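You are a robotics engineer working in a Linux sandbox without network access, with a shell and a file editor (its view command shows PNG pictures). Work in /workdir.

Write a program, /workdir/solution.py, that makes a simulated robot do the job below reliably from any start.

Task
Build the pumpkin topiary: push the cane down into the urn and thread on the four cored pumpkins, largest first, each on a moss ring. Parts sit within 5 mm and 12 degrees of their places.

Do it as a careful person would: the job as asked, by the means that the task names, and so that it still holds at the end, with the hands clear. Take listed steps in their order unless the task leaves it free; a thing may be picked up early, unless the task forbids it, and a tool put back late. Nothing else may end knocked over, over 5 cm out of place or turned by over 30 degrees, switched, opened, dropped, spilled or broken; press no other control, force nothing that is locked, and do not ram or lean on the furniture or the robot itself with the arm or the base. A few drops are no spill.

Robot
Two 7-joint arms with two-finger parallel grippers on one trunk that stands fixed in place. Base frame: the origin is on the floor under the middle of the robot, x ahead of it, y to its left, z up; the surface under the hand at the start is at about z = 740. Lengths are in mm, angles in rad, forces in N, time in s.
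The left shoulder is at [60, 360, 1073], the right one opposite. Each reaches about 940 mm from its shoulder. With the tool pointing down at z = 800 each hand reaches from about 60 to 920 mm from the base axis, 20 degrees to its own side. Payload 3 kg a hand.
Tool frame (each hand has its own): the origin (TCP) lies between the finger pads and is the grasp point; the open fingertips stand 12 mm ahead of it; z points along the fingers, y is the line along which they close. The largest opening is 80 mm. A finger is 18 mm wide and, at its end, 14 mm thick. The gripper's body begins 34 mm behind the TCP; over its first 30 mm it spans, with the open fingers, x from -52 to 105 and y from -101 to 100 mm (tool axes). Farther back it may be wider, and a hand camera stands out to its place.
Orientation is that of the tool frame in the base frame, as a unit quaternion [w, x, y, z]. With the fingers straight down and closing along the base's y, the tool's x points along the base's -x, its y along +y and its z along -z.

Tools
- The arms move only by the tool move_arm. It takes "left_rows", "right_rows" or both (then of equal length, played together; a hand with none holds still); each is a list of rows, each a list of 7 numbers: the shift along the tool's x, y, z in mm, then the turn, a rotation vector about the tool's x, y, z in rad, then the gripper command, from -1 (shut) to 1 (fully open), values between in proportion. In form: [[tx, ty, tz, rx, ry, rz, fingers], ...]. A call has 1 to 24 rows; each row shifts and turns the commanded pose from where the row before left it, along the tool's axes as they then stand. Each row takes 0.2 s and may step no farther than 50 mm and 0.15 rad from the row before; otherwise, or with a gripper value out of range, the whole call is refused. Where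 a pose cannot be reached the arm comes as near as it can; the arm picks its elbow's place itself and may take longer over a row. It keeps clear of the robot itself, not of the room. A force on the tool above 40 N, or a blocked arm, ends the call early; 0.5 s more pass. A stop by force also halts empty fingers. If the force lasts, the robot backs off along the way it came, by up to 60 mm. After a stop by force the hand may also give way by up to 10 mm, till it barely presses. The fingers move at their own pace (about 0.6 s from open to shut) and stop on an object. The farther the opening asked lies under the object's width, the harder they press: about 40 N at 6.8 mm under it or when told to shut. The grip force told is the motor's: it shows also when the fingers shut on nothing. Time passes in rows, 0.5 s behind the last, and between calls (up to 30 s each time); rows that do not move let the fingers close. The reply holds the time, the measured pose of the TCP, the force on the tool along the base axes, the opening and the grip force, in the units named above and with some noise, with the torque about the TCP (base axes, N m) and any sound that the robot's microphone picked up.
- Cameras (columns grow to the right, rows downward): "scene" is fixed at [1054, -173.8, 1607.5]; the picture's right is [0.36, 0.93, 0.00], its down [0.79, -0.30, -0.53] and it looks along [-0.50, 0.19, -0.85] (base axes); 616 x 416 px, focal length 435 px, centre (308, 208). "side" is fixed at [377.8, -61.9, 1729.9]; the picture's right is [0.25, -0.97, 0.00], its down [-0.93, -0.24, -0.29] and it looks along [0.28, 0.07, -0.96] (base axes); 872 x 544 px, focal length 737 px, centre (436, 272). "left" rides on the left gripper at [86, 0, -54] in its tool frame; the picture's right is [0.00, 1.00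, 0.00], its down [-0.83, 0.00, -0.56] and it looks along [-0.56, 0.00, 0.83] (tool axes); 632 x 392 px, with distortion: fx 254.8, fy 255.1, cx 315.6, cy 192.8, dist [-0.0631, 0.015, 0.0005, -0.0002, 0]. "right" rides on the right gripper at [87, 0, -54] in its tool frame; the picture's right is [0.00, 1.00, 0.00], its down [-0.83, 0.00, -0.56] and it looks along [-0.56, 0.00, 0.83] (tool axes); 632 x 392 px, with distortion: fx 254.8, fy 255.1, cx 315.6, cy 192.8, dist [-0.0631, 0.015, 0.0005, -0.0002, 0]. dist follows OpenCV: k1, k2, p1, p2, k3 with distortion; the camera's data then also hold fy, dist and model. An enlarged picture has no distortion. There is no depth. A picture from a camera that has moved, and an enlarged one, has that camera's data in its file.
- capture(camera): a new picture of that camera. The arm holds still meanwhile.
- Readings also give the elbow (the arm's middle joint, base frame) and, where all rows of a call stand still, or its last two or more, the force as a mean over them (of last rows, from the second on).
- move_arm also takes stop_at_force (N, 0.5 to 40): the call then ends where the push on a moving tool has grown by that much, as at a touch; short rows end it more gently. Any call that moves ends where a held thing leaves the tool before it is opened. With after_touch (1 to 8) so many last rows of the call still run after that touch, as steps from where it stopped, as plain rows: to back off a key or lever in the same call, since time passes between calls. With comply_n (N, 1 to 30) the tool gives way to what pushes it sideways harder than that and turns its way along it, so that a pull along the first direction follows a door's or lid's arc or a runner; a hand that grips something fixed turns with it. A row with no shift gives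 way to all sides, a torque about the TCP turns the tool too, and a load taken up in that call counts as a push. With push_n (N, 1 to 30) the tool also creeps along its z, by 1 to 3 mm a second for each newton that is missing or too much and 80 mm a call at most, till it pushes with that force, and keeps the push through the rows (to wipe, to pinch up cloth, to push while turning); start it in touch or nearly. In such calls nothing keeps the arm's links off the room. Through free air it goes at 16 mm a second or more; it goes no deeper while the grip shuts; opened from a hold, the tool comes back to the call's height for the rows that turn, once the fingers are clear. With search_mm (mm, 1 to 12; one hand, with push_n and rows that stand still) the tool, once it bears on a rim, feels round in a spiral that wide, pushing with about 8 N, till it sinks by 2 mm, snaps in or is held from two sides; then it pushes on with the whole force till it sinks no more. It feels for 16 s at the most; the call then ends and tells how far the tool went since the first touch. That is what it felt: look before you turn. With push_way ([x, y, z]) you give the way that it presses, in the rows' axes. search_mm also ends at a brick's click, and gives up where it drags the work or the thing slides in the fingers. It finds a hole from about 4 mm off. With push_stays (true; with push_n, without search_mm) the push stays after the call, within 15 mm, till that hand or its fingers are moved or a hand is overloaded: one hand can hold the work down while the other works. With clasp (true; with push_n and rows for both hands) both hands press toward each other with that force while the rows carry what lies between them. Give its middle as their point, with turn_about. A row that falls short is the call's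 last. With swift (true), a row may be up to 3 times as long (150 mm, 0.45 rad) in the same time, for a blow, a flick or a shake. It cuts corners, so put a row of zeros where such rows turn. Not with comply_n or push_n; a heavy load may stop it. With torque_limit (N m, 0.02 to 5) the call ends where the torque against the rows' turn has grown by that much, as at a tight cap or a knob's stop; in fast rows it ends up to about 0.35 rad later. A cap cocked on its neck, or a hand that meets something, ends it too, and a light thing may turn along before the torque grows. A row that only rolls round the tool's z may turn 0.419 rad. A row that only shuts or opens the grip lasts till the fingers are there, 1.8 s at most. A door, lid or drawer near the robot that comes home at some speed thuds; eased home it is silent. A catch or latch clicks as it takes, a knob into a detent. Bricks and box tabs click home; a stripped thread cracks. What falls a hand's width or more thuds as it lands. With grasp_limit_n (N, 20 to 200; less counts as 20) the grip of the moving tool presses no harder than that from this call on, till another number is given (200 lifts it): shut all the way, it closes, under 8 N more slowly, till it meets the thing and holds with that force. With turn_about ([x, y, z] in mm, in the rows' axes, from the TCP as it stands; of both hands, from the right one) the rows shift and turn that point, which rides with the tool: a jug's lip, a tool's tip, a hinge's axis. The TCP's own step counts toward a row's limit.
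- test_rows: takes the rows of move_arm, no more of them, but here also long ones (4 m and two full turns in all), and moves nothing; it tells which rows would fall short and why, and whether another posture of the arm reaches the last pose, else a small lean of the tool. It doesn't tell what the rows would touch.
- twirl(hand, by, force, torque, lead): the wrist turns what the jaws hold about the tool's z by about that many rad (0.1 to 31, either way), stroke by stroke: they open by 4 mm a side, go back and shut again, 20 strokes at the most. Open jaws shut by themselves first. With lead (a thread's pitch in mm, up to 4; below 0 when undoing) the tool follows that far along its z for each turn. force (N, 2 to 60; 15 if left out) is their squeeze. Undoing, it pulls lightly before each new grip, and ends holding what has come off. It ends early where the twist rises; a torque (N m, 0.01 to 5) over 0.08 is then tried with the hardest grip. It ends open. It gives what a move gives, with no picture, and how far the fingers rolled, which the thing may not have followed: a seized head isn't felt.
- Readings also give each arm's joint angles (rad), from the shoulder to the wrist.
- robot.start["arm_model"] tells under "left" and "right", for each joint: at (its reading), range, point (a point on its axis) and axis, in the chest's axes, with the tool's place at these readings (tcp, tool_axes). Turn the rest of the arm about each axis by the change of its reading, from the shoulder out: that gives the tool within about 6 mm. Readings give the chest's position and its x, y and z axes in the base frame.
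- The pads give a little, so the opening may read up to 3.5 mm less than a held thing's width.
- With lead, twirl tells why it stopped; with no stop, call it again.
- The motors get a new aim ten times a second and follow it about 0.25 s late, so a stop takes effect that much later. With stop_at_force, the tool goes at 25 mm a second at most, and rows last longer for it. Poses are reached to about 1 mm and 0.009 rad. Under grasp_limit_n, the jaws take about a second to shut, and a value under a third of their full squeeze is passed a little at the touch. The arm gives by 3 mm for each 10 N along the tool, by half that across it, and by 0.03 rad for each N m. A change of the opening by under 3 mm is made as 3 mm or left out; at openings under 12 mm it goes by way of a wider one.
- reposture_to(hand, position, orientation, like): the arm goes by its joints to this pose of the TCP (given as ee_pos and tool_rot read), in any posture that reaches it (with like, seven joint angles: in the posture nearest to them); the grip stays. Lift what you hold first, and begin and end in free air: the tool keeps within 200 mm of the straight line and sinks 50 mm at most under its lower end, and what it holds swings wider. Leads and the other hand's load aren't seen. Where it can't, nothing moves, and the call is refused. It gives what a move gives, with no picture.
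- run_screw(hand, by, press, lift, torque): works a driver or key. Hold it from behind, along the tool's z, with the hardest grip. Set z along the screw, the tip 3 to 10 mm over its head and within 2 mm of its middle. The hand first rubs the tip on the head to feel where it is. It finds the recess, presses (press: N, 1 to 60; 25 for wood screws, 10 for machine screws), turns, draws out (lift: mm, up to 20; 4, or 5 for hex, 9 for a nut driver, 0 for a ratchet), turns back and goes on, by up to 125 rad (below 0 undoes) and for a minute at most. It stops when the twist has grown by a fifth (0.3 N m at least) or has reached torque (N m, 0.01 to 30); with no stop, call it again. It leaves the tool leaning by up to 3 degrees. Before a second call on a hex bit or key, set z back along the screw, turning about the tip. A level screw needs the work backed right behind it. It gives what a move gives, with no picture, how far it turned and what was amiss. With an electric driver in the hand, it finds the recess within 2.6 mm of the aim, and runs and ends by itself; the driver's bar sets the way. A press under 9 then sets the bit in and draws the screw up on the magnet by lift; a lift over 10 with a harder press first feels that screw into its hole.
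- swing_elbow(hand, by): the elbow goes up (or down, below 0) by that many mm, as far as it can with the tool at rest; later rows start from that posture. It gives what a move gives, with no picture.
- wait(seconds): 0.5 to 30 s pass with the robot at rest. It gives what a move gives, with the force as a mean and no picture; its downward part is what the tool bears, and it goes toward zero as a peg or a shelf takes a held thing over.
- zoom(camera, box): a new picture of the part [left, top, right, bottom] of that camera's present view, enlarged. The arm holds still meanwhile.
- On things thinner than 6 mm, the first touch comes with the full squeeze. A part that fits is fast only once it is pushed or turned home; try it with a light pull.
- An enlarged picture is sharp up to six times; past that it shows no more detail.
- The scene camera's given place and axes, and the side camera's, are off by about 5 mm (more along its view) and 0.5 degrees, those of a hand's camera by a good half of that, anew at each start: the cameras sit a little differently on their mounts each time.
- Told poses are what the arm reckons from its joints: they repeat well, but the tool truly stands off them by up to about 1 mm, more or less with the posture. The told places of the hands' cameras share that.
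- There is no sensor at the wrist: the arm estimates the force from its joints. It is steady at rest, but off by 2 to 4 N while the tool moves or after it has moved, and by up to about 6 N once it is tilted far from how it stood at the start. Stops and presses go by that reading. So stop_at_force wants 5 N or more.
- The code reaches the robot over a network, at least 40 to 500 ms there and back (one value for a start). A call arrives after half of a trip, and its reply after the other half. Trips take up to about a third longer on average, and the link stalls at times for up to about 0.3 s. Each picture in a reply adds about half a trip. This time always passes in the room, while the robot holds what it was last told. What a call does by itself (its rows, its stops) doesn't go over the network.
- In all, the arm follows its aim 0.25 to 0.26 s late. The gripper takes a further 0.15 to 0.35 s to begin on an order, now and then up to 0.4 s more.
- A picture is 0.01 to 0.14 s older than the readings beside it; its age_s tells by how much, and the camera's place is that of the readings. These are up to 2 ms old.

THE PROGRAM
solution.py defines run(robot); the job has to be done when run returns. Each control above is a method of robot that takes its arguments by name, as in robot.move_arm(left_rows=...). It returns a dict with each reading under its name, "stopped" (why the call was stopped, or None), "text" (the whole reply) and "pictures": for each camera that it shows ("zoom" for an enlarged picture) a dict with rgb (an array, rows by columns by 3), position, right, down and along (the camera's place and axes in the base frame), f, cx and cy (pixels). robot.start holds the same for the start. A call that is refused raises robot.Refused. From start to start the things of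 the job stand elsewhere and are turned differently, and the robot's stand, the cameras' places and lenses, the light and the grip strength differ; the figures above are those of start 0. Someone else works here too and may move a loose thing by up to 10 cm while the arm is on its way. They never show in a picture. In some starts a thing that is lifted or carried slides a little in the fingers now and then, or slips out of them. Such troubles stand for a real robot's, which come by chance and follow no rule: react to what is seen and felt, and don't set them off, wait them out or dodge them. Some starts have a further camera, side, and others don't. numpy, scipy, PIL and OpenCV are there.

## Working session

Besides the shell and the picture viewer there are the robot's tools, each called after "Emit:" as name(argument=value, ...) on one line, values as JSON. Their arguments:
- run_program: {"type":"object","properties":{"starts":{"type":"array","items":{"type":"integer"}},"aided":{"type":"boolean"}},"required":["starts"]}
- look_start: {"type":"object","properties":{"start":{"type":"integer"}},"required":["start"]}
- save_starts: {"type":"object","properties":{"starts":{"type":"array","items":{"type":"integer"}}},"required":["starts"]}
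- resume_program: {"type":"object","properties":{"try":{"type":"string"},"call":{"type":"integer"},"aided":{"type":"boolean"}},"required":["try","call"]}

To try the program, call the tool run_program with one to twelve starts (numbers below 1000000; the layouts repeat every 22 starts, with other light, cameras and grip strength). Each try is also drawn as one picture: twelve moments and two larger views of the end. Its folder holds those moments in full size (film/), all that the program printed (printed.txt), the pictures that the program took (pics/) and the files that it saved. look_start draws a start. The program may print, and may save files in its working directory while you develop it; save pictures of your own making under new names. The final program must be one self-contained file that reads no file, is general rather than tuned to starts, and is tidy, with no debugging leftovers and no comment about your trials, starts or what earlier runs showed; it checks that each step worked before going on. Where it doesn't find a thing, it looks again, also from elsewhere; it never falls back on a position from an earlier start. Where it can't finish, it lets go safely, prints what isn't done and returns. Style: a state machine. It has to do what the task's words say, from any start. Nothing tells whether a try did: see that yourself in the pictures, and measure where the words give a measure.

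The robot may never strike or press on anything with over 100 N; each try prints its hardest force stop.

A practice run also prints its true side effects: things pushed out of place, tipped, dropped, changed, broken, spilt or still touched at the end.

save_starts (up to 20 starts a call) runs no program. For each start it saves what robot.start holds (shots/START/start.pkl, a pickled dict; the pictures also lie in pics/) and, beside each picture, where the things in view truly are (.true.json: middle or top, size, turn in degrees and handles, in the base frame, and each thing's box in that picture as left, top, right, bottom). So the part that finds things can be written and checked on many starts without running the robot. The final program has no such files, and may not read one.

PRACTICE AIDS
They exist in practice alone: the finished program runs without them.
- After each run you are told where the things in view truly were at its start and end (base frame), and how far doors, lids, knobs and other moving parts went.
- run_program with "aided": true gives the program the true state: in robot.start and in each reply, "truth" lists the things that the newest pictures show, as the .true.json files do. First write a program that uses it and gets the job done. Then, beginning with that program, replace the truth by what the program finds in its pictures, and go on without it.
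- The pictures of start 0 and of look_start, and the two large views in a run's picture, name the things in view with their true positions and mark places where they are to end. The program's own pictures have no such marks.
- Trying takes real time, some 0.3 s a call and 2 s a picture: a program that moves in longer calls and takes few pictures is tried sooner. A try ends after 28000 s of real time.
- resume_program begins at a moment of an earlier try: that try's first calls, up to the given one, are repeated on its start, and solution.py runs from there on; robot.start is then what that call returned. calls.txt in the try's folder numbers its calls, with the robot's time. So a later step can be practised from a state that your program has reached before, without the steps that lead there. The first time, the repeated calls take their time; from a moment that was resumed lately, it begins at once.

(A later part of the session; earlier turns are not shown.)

```bash
cd /workdir && cat src/i_job.py
```

```text
# ---------------------------------------------------------------------------------------------
# The job
# ---------------------------------------------------------------------------------------------

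class Job:
    """The state machine. Each state is a method that does one step, checks it and returns the next state.

    survey -> take_stock -> choose, which starts one of these and is returned to after each:
        examine
        plan_move -> approach_part -> pick -> (turn_over ->) set_down
        plan_cane -> approach_cane -> pick -> aim_cane -> insert_cane -> check_cane (<-> press_cane)
        approach_part -> pick -> aim_part -> thread -> check_stack
    and at last inspect (<-> straighten) -> finish. A step that fails leads to recover, or to give_up.
    """

    MOST_TROUBLES, MOST_STEPS = 10, 150  # in a row, with nothing added to the topiary in between
    OVERLOOKS = ((590, 140, 1080, 0), (660, 30, 1100, -25), (600, 290, 1060, 20), (700, 200, 1120, -60))

    def __init__(self, robot):
        readings = dict(robot.start)
        self.robot = robot
        self.arms = [Arm(robot, side, readings) for side in ('left', 'right')]
        self.scene = Scene()
        self.planner = Planner(self.scene, self.arms)
        self.crew = Crew(self.planner)
        self.troubles = 0
        self.steps = 0
        self.searches = 0
        self.part = None       # the part at hand; None for the cane
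        self.grasp = None      # how it is taken
        self.purpose = None    # the state that follows once it is lifted
        self.unchecked = None  # the state that has yet to check what was last brought to the urn

    def run(self):
        state = self.survey
        while state is not None:
            self.steps += 1
            if self.steps > self.MOST_STEPS:
                state = self.give_up
            try:
                state = state()
            except (Trouble, self.robot.Refused) as trouble:
                print(f'{state.__name__}: {trouble}')
                state = self.retry(self.recover)

    def advance(self):
        """Starts afresh after something was added to the topiary."""
        self.troubles, self.steps, self.unchecked = 0, 0, None
        self.planner.dead_ends.clear()
        self.planner.reserved.clear()
        return self.choose

    def retry(self, state):
        self.troubles += 1
        return state if self.troubles <= self.MOST_TROUBLES else self.give_up

    # Finding things

    def overlook(self, arm):
        """Takes the arm above its half of the board, to another place at each search."""
        x, aside, z, turn = self.OVERLOOKS[self.searches % len(self.OVERLOOKS)]
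        middle = 50.0 if self.scene.board is None else self.scene.board.centre[1]
        self.crew.make_way(arm)
        for y in np.linspace(middle + aside * arm.outward, 300 * arm.outward, 5):
            path = self.planner.route(arm, Pose(np.array([x, y, z], float), pointing(turn * arm.outward)))
            if path:
                return self.crew.travel(arm, path)
        self.searches += 1
        raise Trouble(f'the {arm.side} arm cannot get above the board')

    def survey(self):
        """Finds the board and the urn, and calibrates both hand cameras on the urn's hole."""
        views = []
        for arm in self.arms:
            self.overlook(arm)
            views.append(arm.picture())
        self.searches += 1
        board = find_board(views)
        if board is None:
            raise Trouble('the board is not in sight')
        self.scene.board = board
        for guess in find_urns(views, board)[:3]:
            near, far = self.planner.nearest_first(guess)
            first = self.crew.calibrate(near, guess)
            second = None if first is None else self.crew.calibrate(far, first, known=first)
            if second is not None:
                self.scene.hole, self.searches = at_height((first + second) / 2, HOLE_Z), 0
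                return self.take_stock
        raise Trouble("the urn's hole is not in sight")

    def take_stock(self):
        """Looks over the table for the urn, the parts, the cane and what else stands about."""
        scene, wide, near, rims = self.scene, [], [], []
        for arm in self.arms:
            self.overlook(arm)
            arm.fingers(FULL_OPENING)
            wide.append(arm.picture())
            corners = np.array([[0.05, 0.0], [0.45, 0.0], [0.05, 0.3], [0.45, 0.3]])
            near += [arm.zoom(corner * wide[-1].size, (corner + 0.5) * wide[-1].size) for corner in corners]
            rims.append(find_rim(arm.close_up(scene.hole, 65), scene.hole, 4))
        self.searches += 1
        first = not scene.mapped
        if first:
            scene.board = find_board(wide) or scene.board
        sighted = find_parts(near, scene.board)
        for part in scene.parts:
            again = [new for new in sighted if new.kind.colour == part.kind.colour and norm(new.centre - part.centre) < 14]
            part.measured &= bool(again)
            sighted = [new for new in sighted if new not in again]
        scene.parts += sighted
        if first:
            scene.set_ground(cloth_heights(wide, scene.board, scene.parts, scene.grid))
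        if not scene.standing:
            scene.lying = find_lying_cane(wide, scene.board)
        if all(rim is None for rim in rims):
            self.locate_urn(find_urns(wide, scene.board)[:3])
        return self.choose

    def locate_urn(self, guesses):
        """Finds the urn again, at one of these places or where it was."""
        scene, before = self.scene, self.scene.hole
        for guess in [*guesses, before]:
            scene.hole = at_height(guess, HOLE_Z)
            rim = self.crew.locate(self.planner.nearest_first(guess)[0], at_height(guess, URN_RIM_Z), 80,
                                   lambda view: find_rim(view, guess, 28), ['stack'])
            if rim is not None and abs(rim[2] - URN_RIM_Z) < 5:
                scene.hole = at_height(rim, HOLE_Z) if norm((rim - before)[:2]) > 2.5 else before
                return
        raise Trouble('the urn is not in sight')

    def choose(self):
        """Decides what comes next."""
        scene, planner = self.scene, self.planner
        if scene.stacked == len(STACK):
            return self.inspect
        self.part = next((part for part in scene.parts if not part.measured), None)
        if self.part:
            return self.examine
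        kinds, wanted = [part.kind for part in scene.parts], STACK[scene.stacked:]
        if any(kinds.count(kind) < wanted.count(kind) for kind in wanted) and self.searches < len(self.OVERLOOKS):
            return self.take_stock
        if not scene.standing:
            self.part = planner.in_the_way()
            return self.plan_move if self.part else self.plan_cane
        candidates = [part for part in scene.parts if part.kind is wanted[0]]
        if not candidates:
            self.unchecked = self.check_stack
            raise Trouble(f'the {wanted[0].name} is not in sight')
        for self.part in sorted(candidates, key=lambda part: norm(part.centre - scene.hole)):
            self.grasp = planner.threading_grasp(self.part) if self.part.ready else None
            if self.grasp:
                self.purpose = self.aim_part
                return self.approach_part
        self.part = next((part for part in candidates if planner.moving_grasp(part)), candidates[0])
        return self.plan_move

    def examine(self):
        """Measures a sighted part from near by, or strikes it from the list."""
        scene, found = self.scene, self.crew.measure_part(self.part)
        scene.parts.remove(self.part)
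        if found and not (scene.standing and norm((found.centre - scene.hole)[:2]) < 22):
            scene.parts = [part for part in scene.parts if norm(part.centre - found.centre) > 22] + [found]
        return self.choose

    # Picking up and putting down

    def plan_move(self):
        """Plans to lay the part level at a free spot, or else to drag it; first a neighbour, if that hems it in."""
        planner, part = self.planner, self.part
        neighbours = sorted(self.scene.parts, key=lambda other: norm(other.centre - part.centre))[1:3]
        for plan, count in itertools.product((planner.moving_grasp, planner.dragging), range(len(neighbours) + 1)):
            self.grasp = plan(part, neighbours[:count])
            if self.grasp and count:
                planner.reserved.append(part.centre)
                self.part = neighbours[count - 1]
                self.grasp = planner.moving_grasp(self.part)
            if isinstance(self.grasp, Drag):
                return self.retry(self.drag)
            if self.grasp:
                self.purpose = self.turn_over if self.grasp.load.inverted else self.set_down
                return self.retry(self.approach_part) if count else self.approach_part
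        part.measured = False
        raise Trouble(f'there is no room to grasp the {part.kind.name}')

    def drag(self):
        """Hooks the part with the shut fingertips and draws it along the board; it is then measured anew."""
        drag, arm = self.grasp, self.grasp.arm
        self.part.measured = False
        self.crew.make_way(arm)
        arm.fingers(0)
        self.crew.go(arm, drag.approach)
        self.crew.unwind(arm, 0.1)
        if arm.feel(drag.pose.moved(25 * UP)):
            self.planner.dead_ends.append(drag.pose)
            arm.glide([drag.approach])
            raise Trouble('the hand met something on its way in')
        arm.feel(drag.pose.moved(-4 * UP), force=7.0, step=2.5)
        hooked = arm.pose.moved(-2 * UP)
        arm.follow([hooked] + hooked.towards(hooked.moved(drag.shift), 6.0))
        arm.glide([arm.pose.moved(20 * UP), drag.approach])
        arm.fingers(FULL_OPENING)
        self.part.centre = self.part.centre + 0.8 * drag.shift
        return self.choose

    def approach(self):
        arm = self.grasp.arm
        self.crew.make_way(arm)
        arm.fingers(self.grasp.opening)
        self.crew.go(arm, self.grasp.approach)

    def approach_part(self):
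        """Brings the open hand before the part and checks that the part is still there."""
        part, grasp = self.part, self.grasp
        self.approach()
        middle = confirm_part(grasp.arm.close_up(part.centre, 50), part)
        if middle is None:
            part.measured = False
            self.planner.dead_ends.append(grasp.pose)
            raise Trouble(f'the {part.kind.name} is no longer where it was')
        shift = at_height(middle - part.centre, 0)
        part.centre, grasp.pose = part.centre + shift, grasp.pose.moved(shift)
        return self.pick

    def grip(self):
        """Moves in from the approach and shuts the fingers; returns the load."""
        grasp, arm = self.grasp, self.grasp.arm
        arm.settle(grasp.pose.back(36))
        touched = arm.feel(grasp.pose)
        if not touched:
            arm.settle(grasp.pose)
            arm.fingers(0)
        if touched or not -4.5 < arm.width - grasp.width < 3.5:
            self.planner.dead_ends.append(grasp.pose)
            arm.fingers(grasp.opening)
            arm.glide([grasp.approach])
            raise Trouble('the hand met something on its way in' if touched else 'the fingers did not get a proper hold')
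        centre = arm.pose.local(grasp.pose.at(grasp.load.centre))
        return Load(grasp.load.kind, centre * [1, 0, 1], grasp.load.axis @ grasp.pose.R.T @ arm.pose.R)

    def pick(self):
        """Grips the part or the cane and lifts it."""
        arm = self.grasp.arm
        if self.part:
            self.part.measured = False
        arm.load = self.grip()
        if self.part:
            self.scene.parts.remove(self.part)
        else:
            self.scene.lying = None
        if self.purpose == self.aim_part:
            arm.look_at_part()
        arm.glide([arm.pose.moved(10 * UP), arm.pose.moved(20 * UP), self.grasp.approach.moved(10 * UP)])
        return self.purpose

    def lay_down(self, arm):
        """Lays what the arm holds on a free spot of the board, or the cane where it was."""
        kind = arm.load.kind
        goal = self.planner.setting_down(arm, arm.load, arm.pose.p) if kind else self.grasp.pose
        if goal is None:
            raise Trouble(f'there is no free spot for the {kind.name}')
        self.crew.make_way(arm)
        self.crew.go(arm, goal.moved(60 * UP))
        arm.settle(goal.moved(24 * UP))
        arm.feel(goal, step=3.0)
        if kind:
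            self.scene.parts.append(Part(kind, at_height(arm.held_part.centre, BOARD_Z + kind.half), UP, measured=False))
        arm.release()
        arm.glide([goal.moved(30 * UP), goal.moved(70 * UP)])

    def set_down(self):
        self.lay_down(self.grasp.arm)
        return self.choose

    def turn_over(self):
        """Hands an upside-down pumpkin to the other hand, which takes it from its top."""
        giver = self.grasp.arm
        plan = self.planner.handing_over(giver)
        if plan is None:
            raise Trouble('there is no room to hand the pumpkin over')
        offer, taking = plan
        self.crew.go(giver, offer)
        giver.settle(offer)
        taking.arm.fingers(taking.opening)
        self.crew.go(taking.arm, taking.approach)
        part = giver.held_part
        middle = spot_part(taking.arm.close_up(part.centre, 50), part, 12)
        if middle is None:
            raise Trouble('the offered pumpkin is not in sight')
        taking.pose = taking.pose.moved(middle - part.centre)
        self.grasp = taking
        taking.arm.load = self.grip()
        giver.release()
        giver.glide([giver.pose.back(35), giver.pose.back(70)])
        self.crew.park(giver)
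        return self.set_down

    # The cane

    def plan_cane(self):
        """Measures the lying cane and plans its grasp, or else to move a part that hems it in."""
        scene = self.scene
        if scene.lying is None:
            raise Trouble('the cane is not in sight')
        for arm in self.planner.nearest_first(scene.lying.mean(0)):
            across = (heading(scene.lying[1] - scene.lying[0]) - arm.bearing(scene.lying.mean(0))) % 180 - 90
            places = [(across, *place[1:]) for place in CANE_VIEWS] + list(PART_VIEWS)
            ends, _ = self.crew.measure_cane(arm, scene.lying, places, 12, ['cane'])
            if ends is not None and abs(norm(ends[1] - ends[0]) - CANE_LENGTH) < 12:
                break
        else:
            raise Trouble('the cane is no longer where it was')
        if np.abs(ends[:, 2] - REST_Z).max() < 3:
            ends[:, 2] = REST_Z
        scene.lying, self.part = ends, None
        self.grasp, self.purpose = self.planner.cane_grasp(ends), self.aim_cane
        if self.grasp:
            return self.approach_cane
        nearest = sorted(scene.parts, key=lambda part: spatial.distance.cdist([part.centre], np.linspace(*ends)).min())
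        self.part = next((part for count, part in enumerate(nearest[:4])
                          if self.planner.cane_grasp(ends, nearest[:count + 1])), None)
        if self.part is None:
            raise Trouble('there is no room to grasp the cane')
        self.planner.reserved.append(ends.mean(0))
        return self.retry(self.plan_move)

    def approach_cane(self):
        """Brings the open hand above the cane and checks that the cane is still there."""
        ends = self.scene.lying
        self.approach()
        view = self.grasp.arm.picture()
        traced = trace_cane(view, *ends, slack=8)
        if traced is None or np.abs((ends - view.position) @ unit(np.cross(*(traced - view.position)))).max() > 4:
            raise Trouble('the cane is no longer where it was')
        return self.pick

    def aim_cane(self):
        """Holds the cane over the hole and lines it up by the other hand's camera."""
        scene, arm = self.scene, self.grasp.arm
        yaw = self.planner.inserting(arm, arm.load)
        if yaw is None:
            raise Trouble('the cane cannot be held over the urn')
        self.crew.go(arm, Pose.bringing(arm.load.foot, at_height(scene.hole, URN_RIM_Z + 30), arm.load.upright(yaw)))
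        foot = arm.pose.at(arm.load.foot)
        ends, views = self.crew.measure_cane(self.planner.other(arm), np.array([foot, foot + 75 * UP]), SIDE_VIEWS, 40,
                                             also=[scene.hole])
        holes = [find_hole(view, scene.hole) for view in views]
        if ends is None or any(hole is None for hole in holes):
            raise Trouble("the cane's foot and the urn's hole are not both in sight")
        foot = arm.pose.local(ends[0])
        axis = unit(arm.pose.local(ends[1]) - foot)
        arm.load = Load(None, foot + axis * CANE_LENGTH / 2, axis)
        hole = np.mean(holes, axis=0)
        if norm(hole - scene.hole) > 2.5:
            scene.hole = hole
        self.crew.make_way(arm)
        arm.settle(Pose.bringing(foot, at_height(hole, FOAM_Z + 12), arm.load.upright(yaw)))
        return self.insert_cane

    def insert_cane(self):
        """Feels the cane into the hole, pushes it down and lets go."""
        scene, arm = self.scene, self.grasp.arm
        above, height = arm.pose, arm.pose.at(arm.load.foot)[2]
        scene.standing, self.unchecked = True, self.check_cane
        if arm.feel(above.moved((FOAM_Z - 14 - height) * UP), step=2.5):
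            scene.standing, self.unchecked = False, None
            arm.glide([above.moved(15 * UP)])
            print('insert_cane: the cane missed the hole')
            return self.retry(self.aim_cane)
        arm.feel(above.moved((CANE_TOP_Z - CANE_LENGTH - 5 - height) * UP), force=14.0, step=3.0)
        arm.release()
        arm.glide([arm.pose.back(30), arm.pose.back(65)])
        return self.check_cane

    def check_cane(self):
        """Checks that the cane stands in the urn, all the way down."""
        scene, arm = self.scene, self.planner.nearest_first(self.scene.hole)[0]
        whole = np.array([scene.hole, at_height(scene.hole, CANE_TOP_Z)])
        ends, _ = self.crew.measure_cane(arm, whole, SIDE_VIEWS, 14, ['stack'])
        if ends is None:
            scene.standing, self.unchecked = False, None
            raise Trouble('the cane does not stand in the urn')
        scene.tip = self.crew.locate(arm, ends[1], 40, lambda view: find_tip(view, ends[1]), ['stack'])
        if scene.tip is None:
            raise Trouble("the cane's tip is not in sight")
        if scene.tip[2] > CANE_TOP_Z + 2.5:
            return self.retry(self.press_cane)
        return self.advance

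    def press_cane(self):
        """Pushes the cane home with the shut fingertips."""
        tip, arm = self.scene.tip, self.planner.nearest_first(self.scene.hole)[0]
        above = Pose(tip + 50 * UP, pointing(arm.bearing(tip)))
        arm.fingers(0)
        self.crew.go(arm, above)
        arm.settle(above)
        arm.feel(Pose(at_height(self.scene.hole, CANE_TOP_Z), above.R), force=28.0, step=3.0)
        arm.glide([above])
        arm.fingers(FULL_OPENING)
        return self.check_cane

    # Threading

    def aim_part(self):
        """Finds the cane's tip and the part's place in the fingers, and holds the part just above the tip."""
        scene, arm = self.scene, self.grasp.arm
        top, yaw = at_height(scene.hole, CANE_TOP_Z), self.planner.threading(arm, arm.load)
        if yaw is None:
            raise Trouble('the part cannot be held over the cane')
        upright = arm.load.upright(yaw)
        for aside in (0, 30, -30):
            self.crew.go(arm, Pose.bringing(TIP_VIEW + [0, aside, 0], top, upright))
            tip = find_tip(arm.close_up(top, 40), top)
            if tip is not None:
                break
        else:
            raise Trouble("the cane's tip is not in sight")
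        self.unchecked = self.check_stack
        arm.glide(arm.pose.towards(Pose.bringing(arm.load.foot, tip + 24 * UP, upright), 30.0))
        if not arm.look_at_part():
            raise Trouble(f'the {arm.load.kind.name} has tipped in the fingers')
        arm.settle(Pose.bringing(arm.load.foot, tip + 15 * UP, upright))
        return self.thread

    def thread(self):
        """Threads the part, guides it down as far as the hand can follow, and lets go.

        A part that binds on the cane is let go there: lifting it would draw the cane out with it.
        """
        scene, arm = self.scene, self.grasp.arm
        load, above = arm.load, arm.pose
        if not arm.feel(above.moved(-27 * UP), step=3.0):
            lowest = max(SEAT_Z[scene.stacked] - 1, CANE_TOP_Z - load.headroom())
            arm.feel(Pose.bringing(load.centre, at_height(scene.hole, lowest), above.R))
        elif arm.pose.at(load.foot)[2] > CANE_TOP_Z - 4 and arm.look_at_part():
            arm.glide([above.moved(20 * UP)])
            raise Trouble(f'the {load.kind.name} missed the cane')
        arm.release()
        arm.glide(arm.pose.towards(Pose(at_height(arm.pose.p, CANE_TOP_Z + 60), arm.pose.R), 20.0))
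        return self.check_stack

    def check_stack(self):
        """Checks that the next part of the stack sits at its place."""
        scene, arm = self.scene, self.planner.nearest_first(self.scene.hole)[0]
        part = scene.seat(scene.stacked)
        self.unchecked = None
        for view in itertools.islice(self.crew.close_ups(arm, part.centre, 55, SIDE_VIEWS, ['stack']), 3):
            if spot_part(view, part, 10) is not None:
                scene.stacked += 1
                return self.advance
        print(f'check_stack: the {part.kind.name} is not on the cane')
        return self.retry(self.take_stock)

    def inspect(self):
        """Checks that the topiary's top stands over the middle of the urn."""
        top, arm = self.scene.seat(-1), self.planner.nearest_first(self.scene.hole)[0]
        centre = self.crew.locate(arm, top.centre, 50, lambda view: spot_part(view, top, 14), ['stack'])
        if centre is None:
            raise Trouble('the top pumpkin is not in sight')
        if norm((centre - top.centre)[:2]) < 3:
            return self.finish
        self.grasp = self.planner.threading_grasp(Part(top.kind, centre, UP), ['stack'])
        if self.grasp is None:
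            raise Trouble('there is no room to set the topiary upright')
        return self.retry(self.straighten)

    def straighten(self):
        """Takes the top pumpkin and brings it, with the cane, over the middle of the urn."""
        arm = self.grasp.arm
        self.approach()
        arm.load = self.grip()
        arm.feel(Pose.bringing(arm.load.centre, self.scene.seat(-1).centre, arm.pose.R), step=1.5)
        arm.release()
        arm.glide(arm.pose.towards(arm.pose.moved(70 * UP), 20.0))
        return self.inspect

    # Ending

    def recover(self):
        """Draws empty hands back, lays down what is held, and finds out how things stand."""
        for arm in sorted(self.arms, key=lambda arm: arm.load is not None):
            if arm.load is None:
                self.crew.withdraw(arm)
            else:
                self.lay_down(arm)
                self.unchecked = None
        return self.unchecked or (self.survey if self.scene.hole is None else self.take_stock)

    def give_up(self):
        """Lets go of what is held, clears the hands and tells what is left to do."""
        scene = self.scene
        for arm in self.arms:
            for step in (self.lay_down, Arm.lower, Arm.release, self.crew.withdraw, self.crew.park):
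                with contextlib.suppress(Trouble, self.robot.Refused):
                    if arm.load or step in (self.crew.withdraw, self.crew.park):
                        step(arm)
        left = ['push the cane down into the urn'] * (not scene.standing or self.unchecked == self.check_cane)
        left += [f'thread on the {kind.name}' for kind in STACK[scene.stacked:]]
        print('Not done: ' + ', '.join(left or ['set the topiary upright']) + '.')

    def finish(self):
        for arm in self.arms:
            self.crew.park(arm)
        print('The topiary is built.')


def run(robot):
    Job(robot).run()
```

```bash
cd /workdir && cat src/h_look.py && cat src/a_geom.py
```

```text
# ---------------------------------------------------------------------------------------------
# Going and looking
# ---------------------------------------------------------------------------------------------

# Places for a camera: (heading from the arm's bearing, elevation, distance, yaw of the hand, its lean).
MOUNT_VIEWS = ((0, 52, 330, 0, 0), (0, 52, 330, 40, 0), (35, 50, 300, 25, 0), (50, 56, 190, 0, 0),
               (0, 65, 190, 0, 20), (0, 42, 200, 0, -15), (-50, 56, 190, 0, 0), (-35, 50, 300, -25, 0),
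               (0, 52, 330, -40, 0), (0, 35, 300, 0, -20), (0, 35, 230, 0, 20), (0, 35, 420, 0, 5))
PART_VIEWS = tuple((way, elevation, distance, turn - way / 2, lean)
                   for elevation, turn, lean in ((62, 0, 0), (76, 0, 15), (84, 180, -40), (50, 0, 0), (36, 0, 15))
                   for way in (-42, 42, 0, -80, 80, -120, 120) for distance in (270, 340, 420))
CANE_VIEWS = tuple((0, elevation, distance, 0, lean) for elevation, lean in ((52, 0), (88, -15), (40, 10), (75, 0), (105, -35))
                   for distance in (290, 370))
SIDE_VIEWS = tuple((way, elevation, distance, 0, 50 - elevation) for elevation in (35, 48)
                   for way in (-35, 40, -50, 55, -20, 25, -65, 70, -5, 10, -95, 95) for distance in (260, 340))


class Crew:
    """Moves the arms along planned routes and takes pictures from planned places."""

    def __init__(self, planner):
        self.planner = planner

    def go(self, arm, goal):
        planner = self.planner
        path = planner.route(arm, goal)
        if path is None:
            way_out = planner.way_out(arm, goal)
            if way_out:
                self.travel(arm, way_out)
                self.unwind(arm, 0.1)
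            path = planner.route(arm, goal) or planner.route(arm, goal, margin=4.0)
        if path is None:
            planner.dead_ends.append(goal)
            raise Trouble(f'the {arm.side} arm finds no free way')
        self.travel(arm, path)

    def travel(self, arm, path):
        arm.glide(path)
        if not arm.pose.resembles(path[-1], 6, 0.06):
            self.planner.dead_ends.append(path[-1])
            raise Trouble(f'the {arm.side} arm did not get there')
        if arm.load is None:
            self.unwind(arm, 0.3)

    def unwind(self, arm, drift):
        """Brings back the natural posture if a joint has drifted this far from it and there is room."""
        natural = arm.kinematics.posture(arm.pose)
        if (natural is not None and np.abs(natural - arm.joints).max() > drift
                and self.planner.can_reposture(arm, arm.joints, natural)):
            arm.reposture(natural)

    def park(self, arm):
        board = self.planner.scene.board
        y = max(335.0 * arm.outward, -300.0 if board is None else board.centre[1] + WALL_LEFT + 135)
        homes = [Pose(np.array([x, y, 1110.0]), pointing(0)) for x in (450, 520, 590)]
        homes = [home for home in homes[:-1] if self.planner.room(arm, [home], HAND_BALLS) > 25] + homes[-1:]
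        if not any(arm.pose.resembles(home) for home in homes):
            self.go(arm, next((home for home in homes if self.planner.route(arm, home)), homes[-1]))

    def make_way(self, arm):
        """Parks the other arm, unless it holds something."""
        other = self.planner.other(arm)
        if other.load is None:
            self.park(other)

    def withdraw(self, arm):
        """Opens an empty hand that is close to something, and lifts it straight up until it is clear."""
        scene, start = self.planner.scene, arm.pose
        rise = next((z for z in range(0, 300, 20) if scene.room(placed(start.moved(z * UP), arm.balls())) > 12), 0)
        if rise:
            arm.fingers(max(arm.opening, 40))
            arm.follow(start.towards(start.moved((rise + 20) * UP), 15.0))

    def close_ups(self, arm, points, around, places, skip=(), apart=28):
        """Close-ups of the points from one place after another, each this many degrees from those before.

        If the first two points are the ends of a line, only the angle round that line counts.
        Where the places run out, they are tried again with the hand stretched farther forward.
        """
        points = np.reshape(points, (-1, 3))
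        target, line, sights = points.mean(0), unit(points[:2][-1] - points[0]), []
        self.make_way(arm)
        for stretch, (way, elevation, distance, yaw, lean) in itertools.product((0, 22), places):
            bearing, rise = arm.bearing(target) + way, np.radians(elevation)
            eye = target + distance * (np.sin(rise) * UP - np.cos(rise) * level(bearing))
            pose = Pose.bringing(CAMERA_AT, eye, pointing(bearing + yaw, lean + stretch))
            sight = eye - target - line * ((eye - target) @ line)
            if (all(apart <= angle_between(sight, other) <= 180 - apart for other in sights)
                    and arm.camera(pose).sees(points, 20).all() and self.planner.in_sight(arm, pose, target, skip)):
                path = self.planner.route(arm, pose)
                if path:
                    self.travel(arm, path)
                    sights.append(sight)
                    yield arm.close_up(points, around)

    def calibrate(self, arm, guess, known=None):
        """Fits the camera's mount to views of the urn's hole near guess; returns the hole's place, or None."""
        arm.mount, sightings = np.zeros(6), []
        views = self.close_ups(arm, at_height(guess, URN_RIM_Z + 25), 60, MOUNT_VIEWS, apart=0)
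        for count, view in enumerate(itertools.islice(views, 10)):
            seen = find_hole(view, guess)
            if seen is not None:
                sightings.append((view, seen))
            elif count and not sightings:
                break
        if len(sightings) < (5 if known is None else 3):
            return None
        mount, hole, worst = fit_mount(sightings, known)
        if worst > 1.5:
            return None
        arm.mount = mount
        return hole

    def measure_part(self, part):
        """The part as close-ups from several sides show it, or None."""
        colour, board, outlines = part.kind.colour, self.planner.scene.board, []
        for arm in self.planner.nearest_first(part.centre):
            for count, view in enumerate(self.close_ups(arm, part.centre, 52, PART_VIEWS, [part])):
                outlines = [*outlines, *filter(None, [trace_outline(view, part.centre, colour)])][-4:]
                marked = colour == 'green' or any(o.hole is not None or o.stem is not None for o in outlines)
                found = fit_part(outlines, colour, board) if marked and len(outlines) >= 2 else None
                if found and (found.flat or len(outlines) >= 3):
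                    return found
                if count >= 2 + bool(outlines):
                    break
            if not outlines:
                return None
        found = fit_part(outlines, colour, board) if len(outlines) >= (2 if marked else 3) else None
        return found if found and (marked or not found.flat) else None

    def measure_cane(self, arm, ends, places, slack, skip=(), also=()):
        """The ends of the cane near these, or None, and the two pictures, which show the points in also too."""
        traces = []
        for view in itertools.islice(self.close_ups(arm, [*ends, *also], slack + 18, places, skip, apart=30), 4):
            traced = trace_cane(view, *ends, slack)
            if traced is not None:
                traces.append((view, traced))
            if len(traces) == 2:
                return fit_cane(traces), [view for view, _ in traces]
        return None, []

    def locate(self, arm, point, around, find, skip=()):
        """Where the lines of sight that find(view) gives from two sides cross, near this point; or None."""
        eyes, ways = [], []
        for view in itertools.islice(self.close_ups(arm, point, around, SIDE_VIEWS, skip, apart=40), 4):
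            seen = find(view)
            if seen is not None:
                eyes.append(view.position)
                ways.append(seen - view.position)
            if len(eyes) == 2:
                return crossing(eyes, ways)
        return None
"""Builds the pumpkin topiary: cane into the urn, then four pumpkins, each on a moss ring.

Lengths are in mm and in the base frame. The program is a state machine (class Job) on top of
three layers: finding things in pictures, planning collision-free grasps, and moving the arms.
"""
import contextlib
import copy
import functools
import itertools
from dataclasses import dataclass

import cv2
import numpy as np
from scipy import ndimage, optimize, signal, spatial
from scipy.spatial.transform import Rotation

# ---------------------------------------------------------------------------------------------
# Sizes of the things
# ---------------------------------------------------------------------------------------------

TABLE_Z = 740.0
BOARD_Z = 752.0
BOARD_HALF = np.array([135.0, 260.0])
URN_RADIUS = 48.0
FOAM_RADIUS = 43.0
URN_RIM_Z = 812.0
FOAM_Z = 808.0
HOLE_Z = 806.5
CANE_LENGTH = 223.0
CANE_RADIUS = 4.0
CANE_TOP_Z = 990.5
SEAT_Z = (815.0, 842.0, 869.0, 894.0, 919.0, 942.0, 965.0, 986.0)

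# From the board's middle: the cane's rests, the wall on the right and the bench on the left.
REST_AHEAD, REST_LEFT, REST_Z = -100.0, 62.0, 768.0
WALL_LEFT = -605.0
BENCH_LEFT = 520.0

# ---------------------------------------------------------------------------------------------
# Geometry and cameras
# ---------------------------------------------------------------------------------------------

UP = np.array([0.0, 0.0, 1.0])


def unit(v):
    v = np.asarray(v, float)
    return v / np.maximum(np.linalg.norm(v, axis=-1, keepdims=True), 1e-12)


def norm(v):
    return float(np.linalg.norm(v))


def rotation(vector):
    return cv2.Rodrigues(np.asarray(vector, float))[0]


def rotation_vector(matrix):
    return Rotation.from_matrix(matrix).as_rotvec()


def about(axis, degrees):
    return rotation(np.eye(3)[axis] * np.radians(degrees))


def heading(v):
    return float(np.degrees(np.arctan2(v[1], v[0])))


def level(degrees):
    """The horizontal unit vector with this heading."""
    return about(2, degrees)[:, 0]


def angle_between(a, b):
    return float(np.degrees(np.arccos(np.clip(unit(a) @ unit(b), -1, 1))))


def tilting(axis):
    """The shortest turn that takes the vertical to this axis."""
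    return rotation(unit(np.cross(UP, axis)) * np.radians(angle_between(UP, axis)))


def at_height(p, z):
    return np.array([p[0], p[1], z], float)


def crossing(origins, directions):
    """The point nearest to all these lines."""
    across = [np.eye(3) - np.outer(d, d) for d in unit(directions)]
    return np.linalg.lstsq(sum(across), sum(a @ o for a, o in zip(across, origins)), rcond=None)[0]


class View:
    """A picture with its camera. mount corrects the camera's told place (shift, then turn)."""

    def __init__(self, picture, mount=np.zeros(6)):
        told = np.array([picture['right'], picture['down'], picture['along']], float).T
        told = Rotation.from_matrix(told).as_matrix()
        self.picture = picture
        self.position = np.array(picture['position'], float) + told @ mount[:3]
        self.axes = told @ rotation(mount[3:])
        self.focal = np.array([picture['f'], picture.get('fy', picture['f'])], float)
        self.centre = np.array([picture['cx'], picture['cy']], float)
        self.dist = np.array(picture.get('dist', np.zeros(5)), float)
        self.size = np.array(picture['rgb'].shape[1::-1])

    def pixels(self, points):
        local = (np.asarray(points, float) - self.position) @ self.axes
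        flat = local[..., :2] / np.maximum(local[..., 2:], 1e-3)
        r2 = np.minimum((flat ** 2).sum(-1, keepdims=True), 4.0)
        return flat * (1 + r2 * (self.dist[0] + r2 * self.dist[1])) * self.focal + self.centre

    def sees(self, points, margin=0):
        uv = self.pixels(points)
        return ((uv >= margin) & (uv <= self.size - 1 - margin)).all(-1)

    def sample(self, points):
        """The colours seen at a two-dimensional array of points."""
        uv = np.clip(self.pixels(points), -10, self.size + 10).astype(np.float32)
        return cv2.remap(self.picture['rgb'].astype(np.float32), uv[..., 0], uv[..., 1],
                         cv2.INTER_LINEAR, borderMode=cv2.BORDER_REPLICATE)

    def onto(self, points, origin, normal=UP):
        """Where the lines of sight through these points meet the plane through origin."""
        ways = points - self.position
        return self.position + ways * ((origin - self.position) @ normal / (ways @ normal))[..., None]


class Grid:
    """A rectangle of evenly spaced points in space, on which pictures are resampled."""

    def __init__(self, centre, half, step, axes=np.eye(3)[:2]):
        self.centre, self.step, self.axes = np.array(centre, float), step, np.array(axes, float)
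        self.middle = np.round(np.broadcast_to(half, 2) / step).astype(int)
        self.shape = tuple(2 * self.middle + 1)
        self.points = self.point(np.moveaxis(np.indices(self.shape), 0, -1))

    @classmethod
    def facing(cls, view, centre, half, step):
        """A grid square to the line of sight, so that balls look round on it."""
        sight = unit(centre - view.position)
        right = unit(np.cross(view.axes[:, 1], sight))
        return cls(centre, half, step, [np.cross(sight, right), right])

    def point(self, index):
        return self.centre + ((np.asarray(index) - self.middle) * self.step) @ self.axes

    def index(self, points):
        return (np.asarray(points) - self.centre) @ self.axes.T / self.step + self.middle

    def read(self, image, points, order=1):
        index = np.moveaxis(self.index(points), -1, 0)
        return ndimage.map_coordinates(image, index.reshape(2, -1), order=order,
                                       mode='nearest').reshape(index.shape[1:])
```

```bash
cd /workdir && cat src/f_arm.py
```

```text
# ---------------------------------------------------------------------------------------------
# The arms
# ---------------------------------------------------------------------------------------------

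CAMERA_AT = np.array([86.0, 0.0, -54.0])
CAMERA_AXES = np.array([[0.0, 1.0, 0.0], [-0.8275, 0.0, -0.5615], [-0.5615, 0.0, 0.8275]]).T
FULL_OPENING = 80.0
TIP_VIEW = np.array([12.0, 0.0, 95.0])  # in the tool's frame: in the camera's sight, past any held part


class Trouble(Exception):
    """A step did not go as planned."""


@dataclass(frozen=True)
class Pose:
    p: np.ndarray
    R: np.ndarray

    @classmethod
    def bringing(cls, local, point, R):
        """The pose with orientation R that brings the tool's point local to this point."""
        return cls(point - R @ local, R)

    def at(self, local):
        return self.p + np.asarray(local, float) @ self.R.T

    def local(self, points):
        return (points - self.p) @ self.R

    def moved(self, shift):
        return Pose(self.p + shift, self.R)

    def back(self, distance):
        return self.moved(-distance * self.R[:, 2])

    def resembles(self, other, shift=30.0, turn=0.4):
        return norm(self.p - other.p) < shift and norm(rotation_vector(self.R.T @ other.R)) < turn

    def towards(self, goal, step=40.0):
        """Evenly spaced poses from here to the goal, without this one."""
        turn = rotation_vector(self.R.T @ goal.R)
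        count = max(1, int(np.ceil(max(norm(goal.p - self.p) / step, norm(turn) / 0.12))))
        return [Pose(self.p + (goal.p - self.p) * t, self.R @ rotation(turn * t)) for t in np.arange(1, count + 1) / count]


def pointing(yaw, lean=0.0):
    """The tool pointing down, then tipped by lean toward the heading yaw; its camera looks that way."""
    return about(2, yaw) @ np.diag([-1.0, 1.0, -1.0]) @ about(1, -lean)


class Kinematics:
    SPARE = np.array([0.1, 0.1, 0.1, 0.1, 0.1, 0.12, 0.15])
    STRAIGHTEST = 0.75
    FARTHEST_INWARD = 48  # degrees
    # Balls along the forearm: how far back from the wrist, how far to the arm's inner side, radius.
    FOREARM = np.array([[0, 0, 54], [0, 40, 56], [0, 78, 56], [45, 85, 48], [90, 82, 44], [135, 72, 44],
                        [175, 45, 50], [215, 10, 60], [265, 0, 60], [315, 0, 60]])

    def __init__(self, model, chest):
        self.zero = np.array(model['at'], float)
        self.points = np.array(model['point'], float) + chest
        self.axes = unit(model['axis'])
        self.tool = Pose(np.array(model['tcp'], float) + chest, np.array(model['tool_axes'], float).T)
        self.low, self.high = np.array(model['range'], float).T + [self.SPARE, -self.SPARE]
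        self.low[3] = self.STRAIGHTEST
        self.shoulder = self.points[0]
        self.sense = self.axes[0, 2]  # the arms are mirror images

    def forward(self, q):
        """The tool's pose, and a point on each joint's axis, and the axes."""
        R, shift, points, axes = np.eye(3), np.zeros(3), [], []
        for point, axis, angle in zip(self.points, self.axes, q - self.zero):
            points.append(R @ point + shift)
            axes.append(R @ axis)
            R = R @ rotation(axis * angle)
            shift = points[-1] - R @ point
        return Pose(R @ self.tool.p + shift, R @ self.tool.R), np.array(points), np.array(axes)

    def inverse(self, pose, q):
        """The joint angles nearest to q for this pose, or None."""
        for _ in range(30):
            tool, points, axes = self.forward(q)
            error = np.r_[(pose.p - tool.p) / 300, cv2.Rodrigues(pose.R @ tool.R.T)[0].ravel()]
            if norm(error) < 3e-3:
                return q
            jacobian = np.vstack([np.cross(axes, tool.p - points).T / 300, axes.T])
            change = jacobian.T @ np.linalg.solve(jacobian @ jacobian.T + 2e-3 * np.eye(6), error)
            q = q + change * min(1.0, 0.35 / np.abs(change).max())
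        return None

    def allowed(self, q, slack=0.0):
        return q is not None and bool(((q >= self.low - slack) & (q <= self.high + slack)).all())

    def posture(self, pose):
        """The natural joint angles for this pose, or None if it is out of reach."""
        wrist = pose.at([0, 0, -207]) - self.shoulder
        if norm(wrist) > 815 or heading(wrist) * np.sign(self.shoulder[1]) < -self.FARTHEST_INWARD:
            return None
        q = np.array([self.sense * np.radians(heading(wrist)), 0.45, 0.0, 1.6, 0.0, 1.1, 0.0])
        turn = self.forward(q)[0].R.T @ pose.R
        q[6] = self.sense * np.arctan2(turn[1, 0] - turn[0, 1], turn[0, 0] + turn[1, 1])
        q = self.inverse(pose, q)
        if q is not None:
            middle = (self.low[6] + self.high[6]) / 2
            q[6] = middle + (q[6] - middle + np.pi) % (2 * np.pi) - np.pi
        return q if self.allowed(q) else None

    def link_balls(self, q):
        """Balls [x, y, z, radius] that cover the arm from the elbow to the wrist."""
        _, points, axes = self.forward(q)
        back, inward, radius = self.FOREARM.T
        forearm = points[5] - np.outer(back, axes[4] * self.sense) + np.outer(inward, axes[5] * self.sense)
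        return np.vstack([np.c_[forearm, radius], np.r_[points[3], 72]])


def box_balls(low, high, radius, spacing):
    """Balls [x, y, z, radius] that line a box from inside."""
    lines = [np.linspace(a + radius, b - radius, 2 + int((b - a - 2 * radius) / spacing)) for a, b in zip(low, high)]
    points = np.stack(np.meshgrid(*lines, indexing='ij'), -1)
    shell = np.ones(points.shape[:3], bool)
    shell[1:-1, 1:-1, 1:-1] = False
    return np.c_[points[shell], np.full(shell.sum(), radius)]


def placed(pose, balls):
    return np.c_[pose.at(balls[:, :3]), balls[:, 3]]


def gap(balls, others):
    return (spatial.distance.cdist(balls[:, :3], others[:, :3]) - balls[:, 3:] - others[:, 3]).min()


HAND_BALLS = np.vstack([
    box_balls([-20, -101, -62], [20, 101, -34], 7, 14),
    [[0, y, z, 28 - abs(y) / 10] for y in range(-80, 81, 20) for z in (-72, -95)],
    box_balls([-53, -17, -82], [-27, 17, -44], 4, 12),
    placed(Pose(CAMERA_AT, CAMERA_AXES), box_balls([-13, -12, -27], [13, 12, 0], 3, 10)),
    np.linspace([82, 0, -72, 6], [30, 0, -93, 6], 8),
    [[0, y, -128, 22] for y in (-80, -55, 55, 80)],
    [[0, 0, z, radius] for z, radius in ((-135, 46), (-160, 48), (-185, 56), (-215, 60), (-250, 56))]])


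def finger_balls(opening):
    return np.array([[x, side * (opening / 2 + y), z, 2.0] for side in (-1, 1) for x in (-7, 7)
                     for z, thick in ((10, 14), (2, 15), (-8, 18), (-18, 22), (-28, 26)) for y in (2, thick / 2, thick - 2)])


def hand_balls(opening):
    """Balls in the tool's frame that cover the hand with its fingers open this far."""
    return np.vstack([finger_balls(opening), HAND_BALLS])


@dataclass
class Load:
    """What a hand holds, in the tool's frame. For the cane, kind is None. The axis points to its top."""
    kind: Kind
    centre: np.ndarray
    axis: np.ndarray
    grooves: np.ndarray = None  # as the hand's camera last saw them

    @property
    def inverted(self):
        return self.kind is not None and self.axis[2] > 0

    @property
    def lean(self):
        """How the hand leans when the load is upright."""
        return float(np.degrees(np.arctan2(-self.axis[0], -self.axis[2])))

    @property
    def foot(self):
        return self.centre - self.axis * (CANE_LENGTH / 2 if self.kind is None else self.kind.half)

    @property
    def thinnest(self):
        """Fingers that shut farther than this do not hold it."""
        return CANE_RADIUS if self.kind is None else 1.2 * self.kind.half

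    def turned_over(self):
        return Load(self.kind, self.centre, -self.axis)

    def upright(self, yaw):
        """The tool's orientation with this heading in which the load stands upright."""
        R = pointing(yaw, self.lean)
        return tilting(R @ self.axis).T @ R

    def headroom(self):
        """How far the cane may stand out above the part's middle before it nears the hand."""
        return next((length for length in range(0, 180, 2)
                     if gap(np.r_[self.centre + length * self.axis, CANE_RADIUS][None], HAND_BALLS) < 1), 180) - 5

    def balls(self):
        if self.kind is None:
            return np.c_[self.foot + np.linspace(0, CANE_LENGTH, 15)[:, None] * self.axis, np.full(15, CANE_RADIUS)]
        core = circle(self.centre, self.kind.radius - self.kind.half, self.axis, range(0, 360, 45))
        return np.c_[core, np.full(8, self.kind.half + 1)]


class Arm:
    """One arm with its hand and camera."""

    def __init__(self, robot, side, readings):
        self.robot, self.side, self.readings = robot, side, readings
        self.outward = 1 if side == 'left' else -1
        self.kinematics = Kinematics(robot.start['arm_model'][side], np.array(robot.start['chest position'], float))
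        self.lens = robot.start['pictures'][side]
        self.mount = np.zeros(6)
        self.opening = FULL_OPENING
        self.load = None

    @property
    def pose(self):
        w, x, y, z = self.readings[self.side + '_tool_rot']
        return Pose(np.array(self.readings[self.side + '_ee_pos'], float), Rotation.from_quat([x, y, z, w]).as_matrix())

    @property
    def joints(self):
        return np.array(self.readings[self.side + '_joint angles'], float)

    @property
    def width(self):
        return self.readings[self.side + '_grip_width']

    @property
    def held_part(self):
        return Part(self.load.kind, self.pose.at(self.load.centre), self.pose.R @ self.load.axis)

    def bearing(self, point):
        """The heading from the shoulder to this point."""
        return heading(point - self.kinematics.shoulder)

    def balls(self):
        """The hand as it is now, with what it holds, in the tool's frame."""
        hand = hand_balls(self.width)
        return hand if self.load is None else np.vstack([hand, self.load.balls()])

    def body(self):
        """The hand and the forearm as they are now, in the base frame."""
        return np.vstack([placed(self.pose, self.balls()), self.kinematics.link_balls(self.joints)])

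    def send(self, rows, **options):
        """Plays the rows; returns why they were stopped, or None."""
        for first in range(0, len(rows), 24):
            reply = self.robot.move_arm(**{self.side + '_rows': [
                [float(v) for v in row] + [self.opening / 40 - 1] for row in rows[first:first + 24]]}, **options)
            self.readings.update(reply)
            if reply['stopped']:
                return reply['stopped']
        return None

    def follow(self, poses, **options):
        """Moves through these poses; returns why it was stopped, or None."""
        rows, here = [], self.pose
        for goal in poses:
            for pose in here.towards(goal, 45.0):
                rows.append(np.r_[here.local(pose.p), rotation_vector(here.R.T @ pose.R)])
                here = pose
        stopped = self.send(rows, **options)
        if self.load and ('left the tool' in str(stopped) or self.width < self.load.thinnest):
            self.release()
            raise Trouble(f'the {self.side} hand lost what it held')
        return stopped

    def glide(self, poses):
        """Moves through free air."""
        stopped = self.follow(poses)
        if stopped:
            raise Trouble(f'the {self.side} arm was stopped: {stopped}')

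    def feel(self, goal, force=9.0, step=5.0):
        """Moves slowly straight to the goal; tells whether it touched something on the way."""
        return bool(self.follow(self.pose.towards(goal, step), stop_at_force=force))

    def settle(self, goal):
        """Moves the short way to the goal and takes up what is left over."""
        self.glide(self.pose.towards(goal, 20.0))
        for _ in range(2):
            if not self.pose.resembles(goal, 0.6, 0.006):
                self.glide([goal])

    def reposture(self, joints):
        """Takes this posture, with the tool where it is."""
        reply = self.robot.reposture_to(hand=self.side, position=self.readings[self.side + '_ee_pos'],
                                        orientation=self.readings[self.side + '_tool_rot'], like=joints.tolist())
        self.readings.update(reply)
        if reply['stopped']:
            raise Trouble(f'the {self.side} arm was stopped: {reply["stopped"]}')

    def fingers(self, opening):
        self.opening = min(opening, FULL_OPENING)
        self.send([np.zeros(6)])

    def lower(self):
        """Goes straight down until what it holds rests on something."""
        self.feel(Pose(at_height(self.pose.p, TABLE_Z), self.pose.R))

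    def release(self):
        """Opens the fingers just enough to let go."""
        self.load = None
        self.fingers(self.width + 15)

    def camera(self, pose=None):
        """The hand's camera with the tool at this pose, for telling what it would see."""
        pose = pose or self.pose
        right, down, along = (pose.R @ CAMERA_AXES).T
        return View(dict(self.lens, position=pose.at(CAMERA_AT), right=right, down=down, along=along), self.mount)

    def picture(self):
        return View(self.robot.capture(camera=self.side)['pictures'][self.side], self.mount)

    def zoom(self, low, high):
        """An enlarged picture of the part of the view between these corners, in pixels."""
        size = self.camera().size
        box = np.r_[np.clip(low, 0, size - 30), np.clip(high, 30, size)]
        return View(self.robot.zoom(camera=self.side, box=[int(v) for v in box])['pictures']['zoom'], self.mount)

    def close_up(self, points, around):
        """An enlarged picture of these points and what lies this far round them."""
        camera = self.camera()
        corners = np.array([[-1, -1, 0], [1, -1, 0], [-1, 1, 0], [1, 1, 0]]) @ camera.axes.T * around
        uv = camera.pixels(np.reshape(points, (-1, 1, 3)) + corners).reshape(-1, 2)
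        return self.zoom(uv.min(0), uv.max(0))

    def look_at_part(self):
        """Finds the place of the upright part in the fingers; tells whether it is there, untipped since the last look."""
        load, part = self.load, self.held_part
        view = self.close_up(part.centre, 45)
        middle = spot_part(view, part, 8)
        if middle is None:
            return False
        load.centre = self.pose.local(view.onto(middle, part.centre))
        before, load.grooves = load.grooves, groove_pattern(view, self.held_part)
        return before is None or load.kind is RING or same_pattern(before, load.grooves)
```

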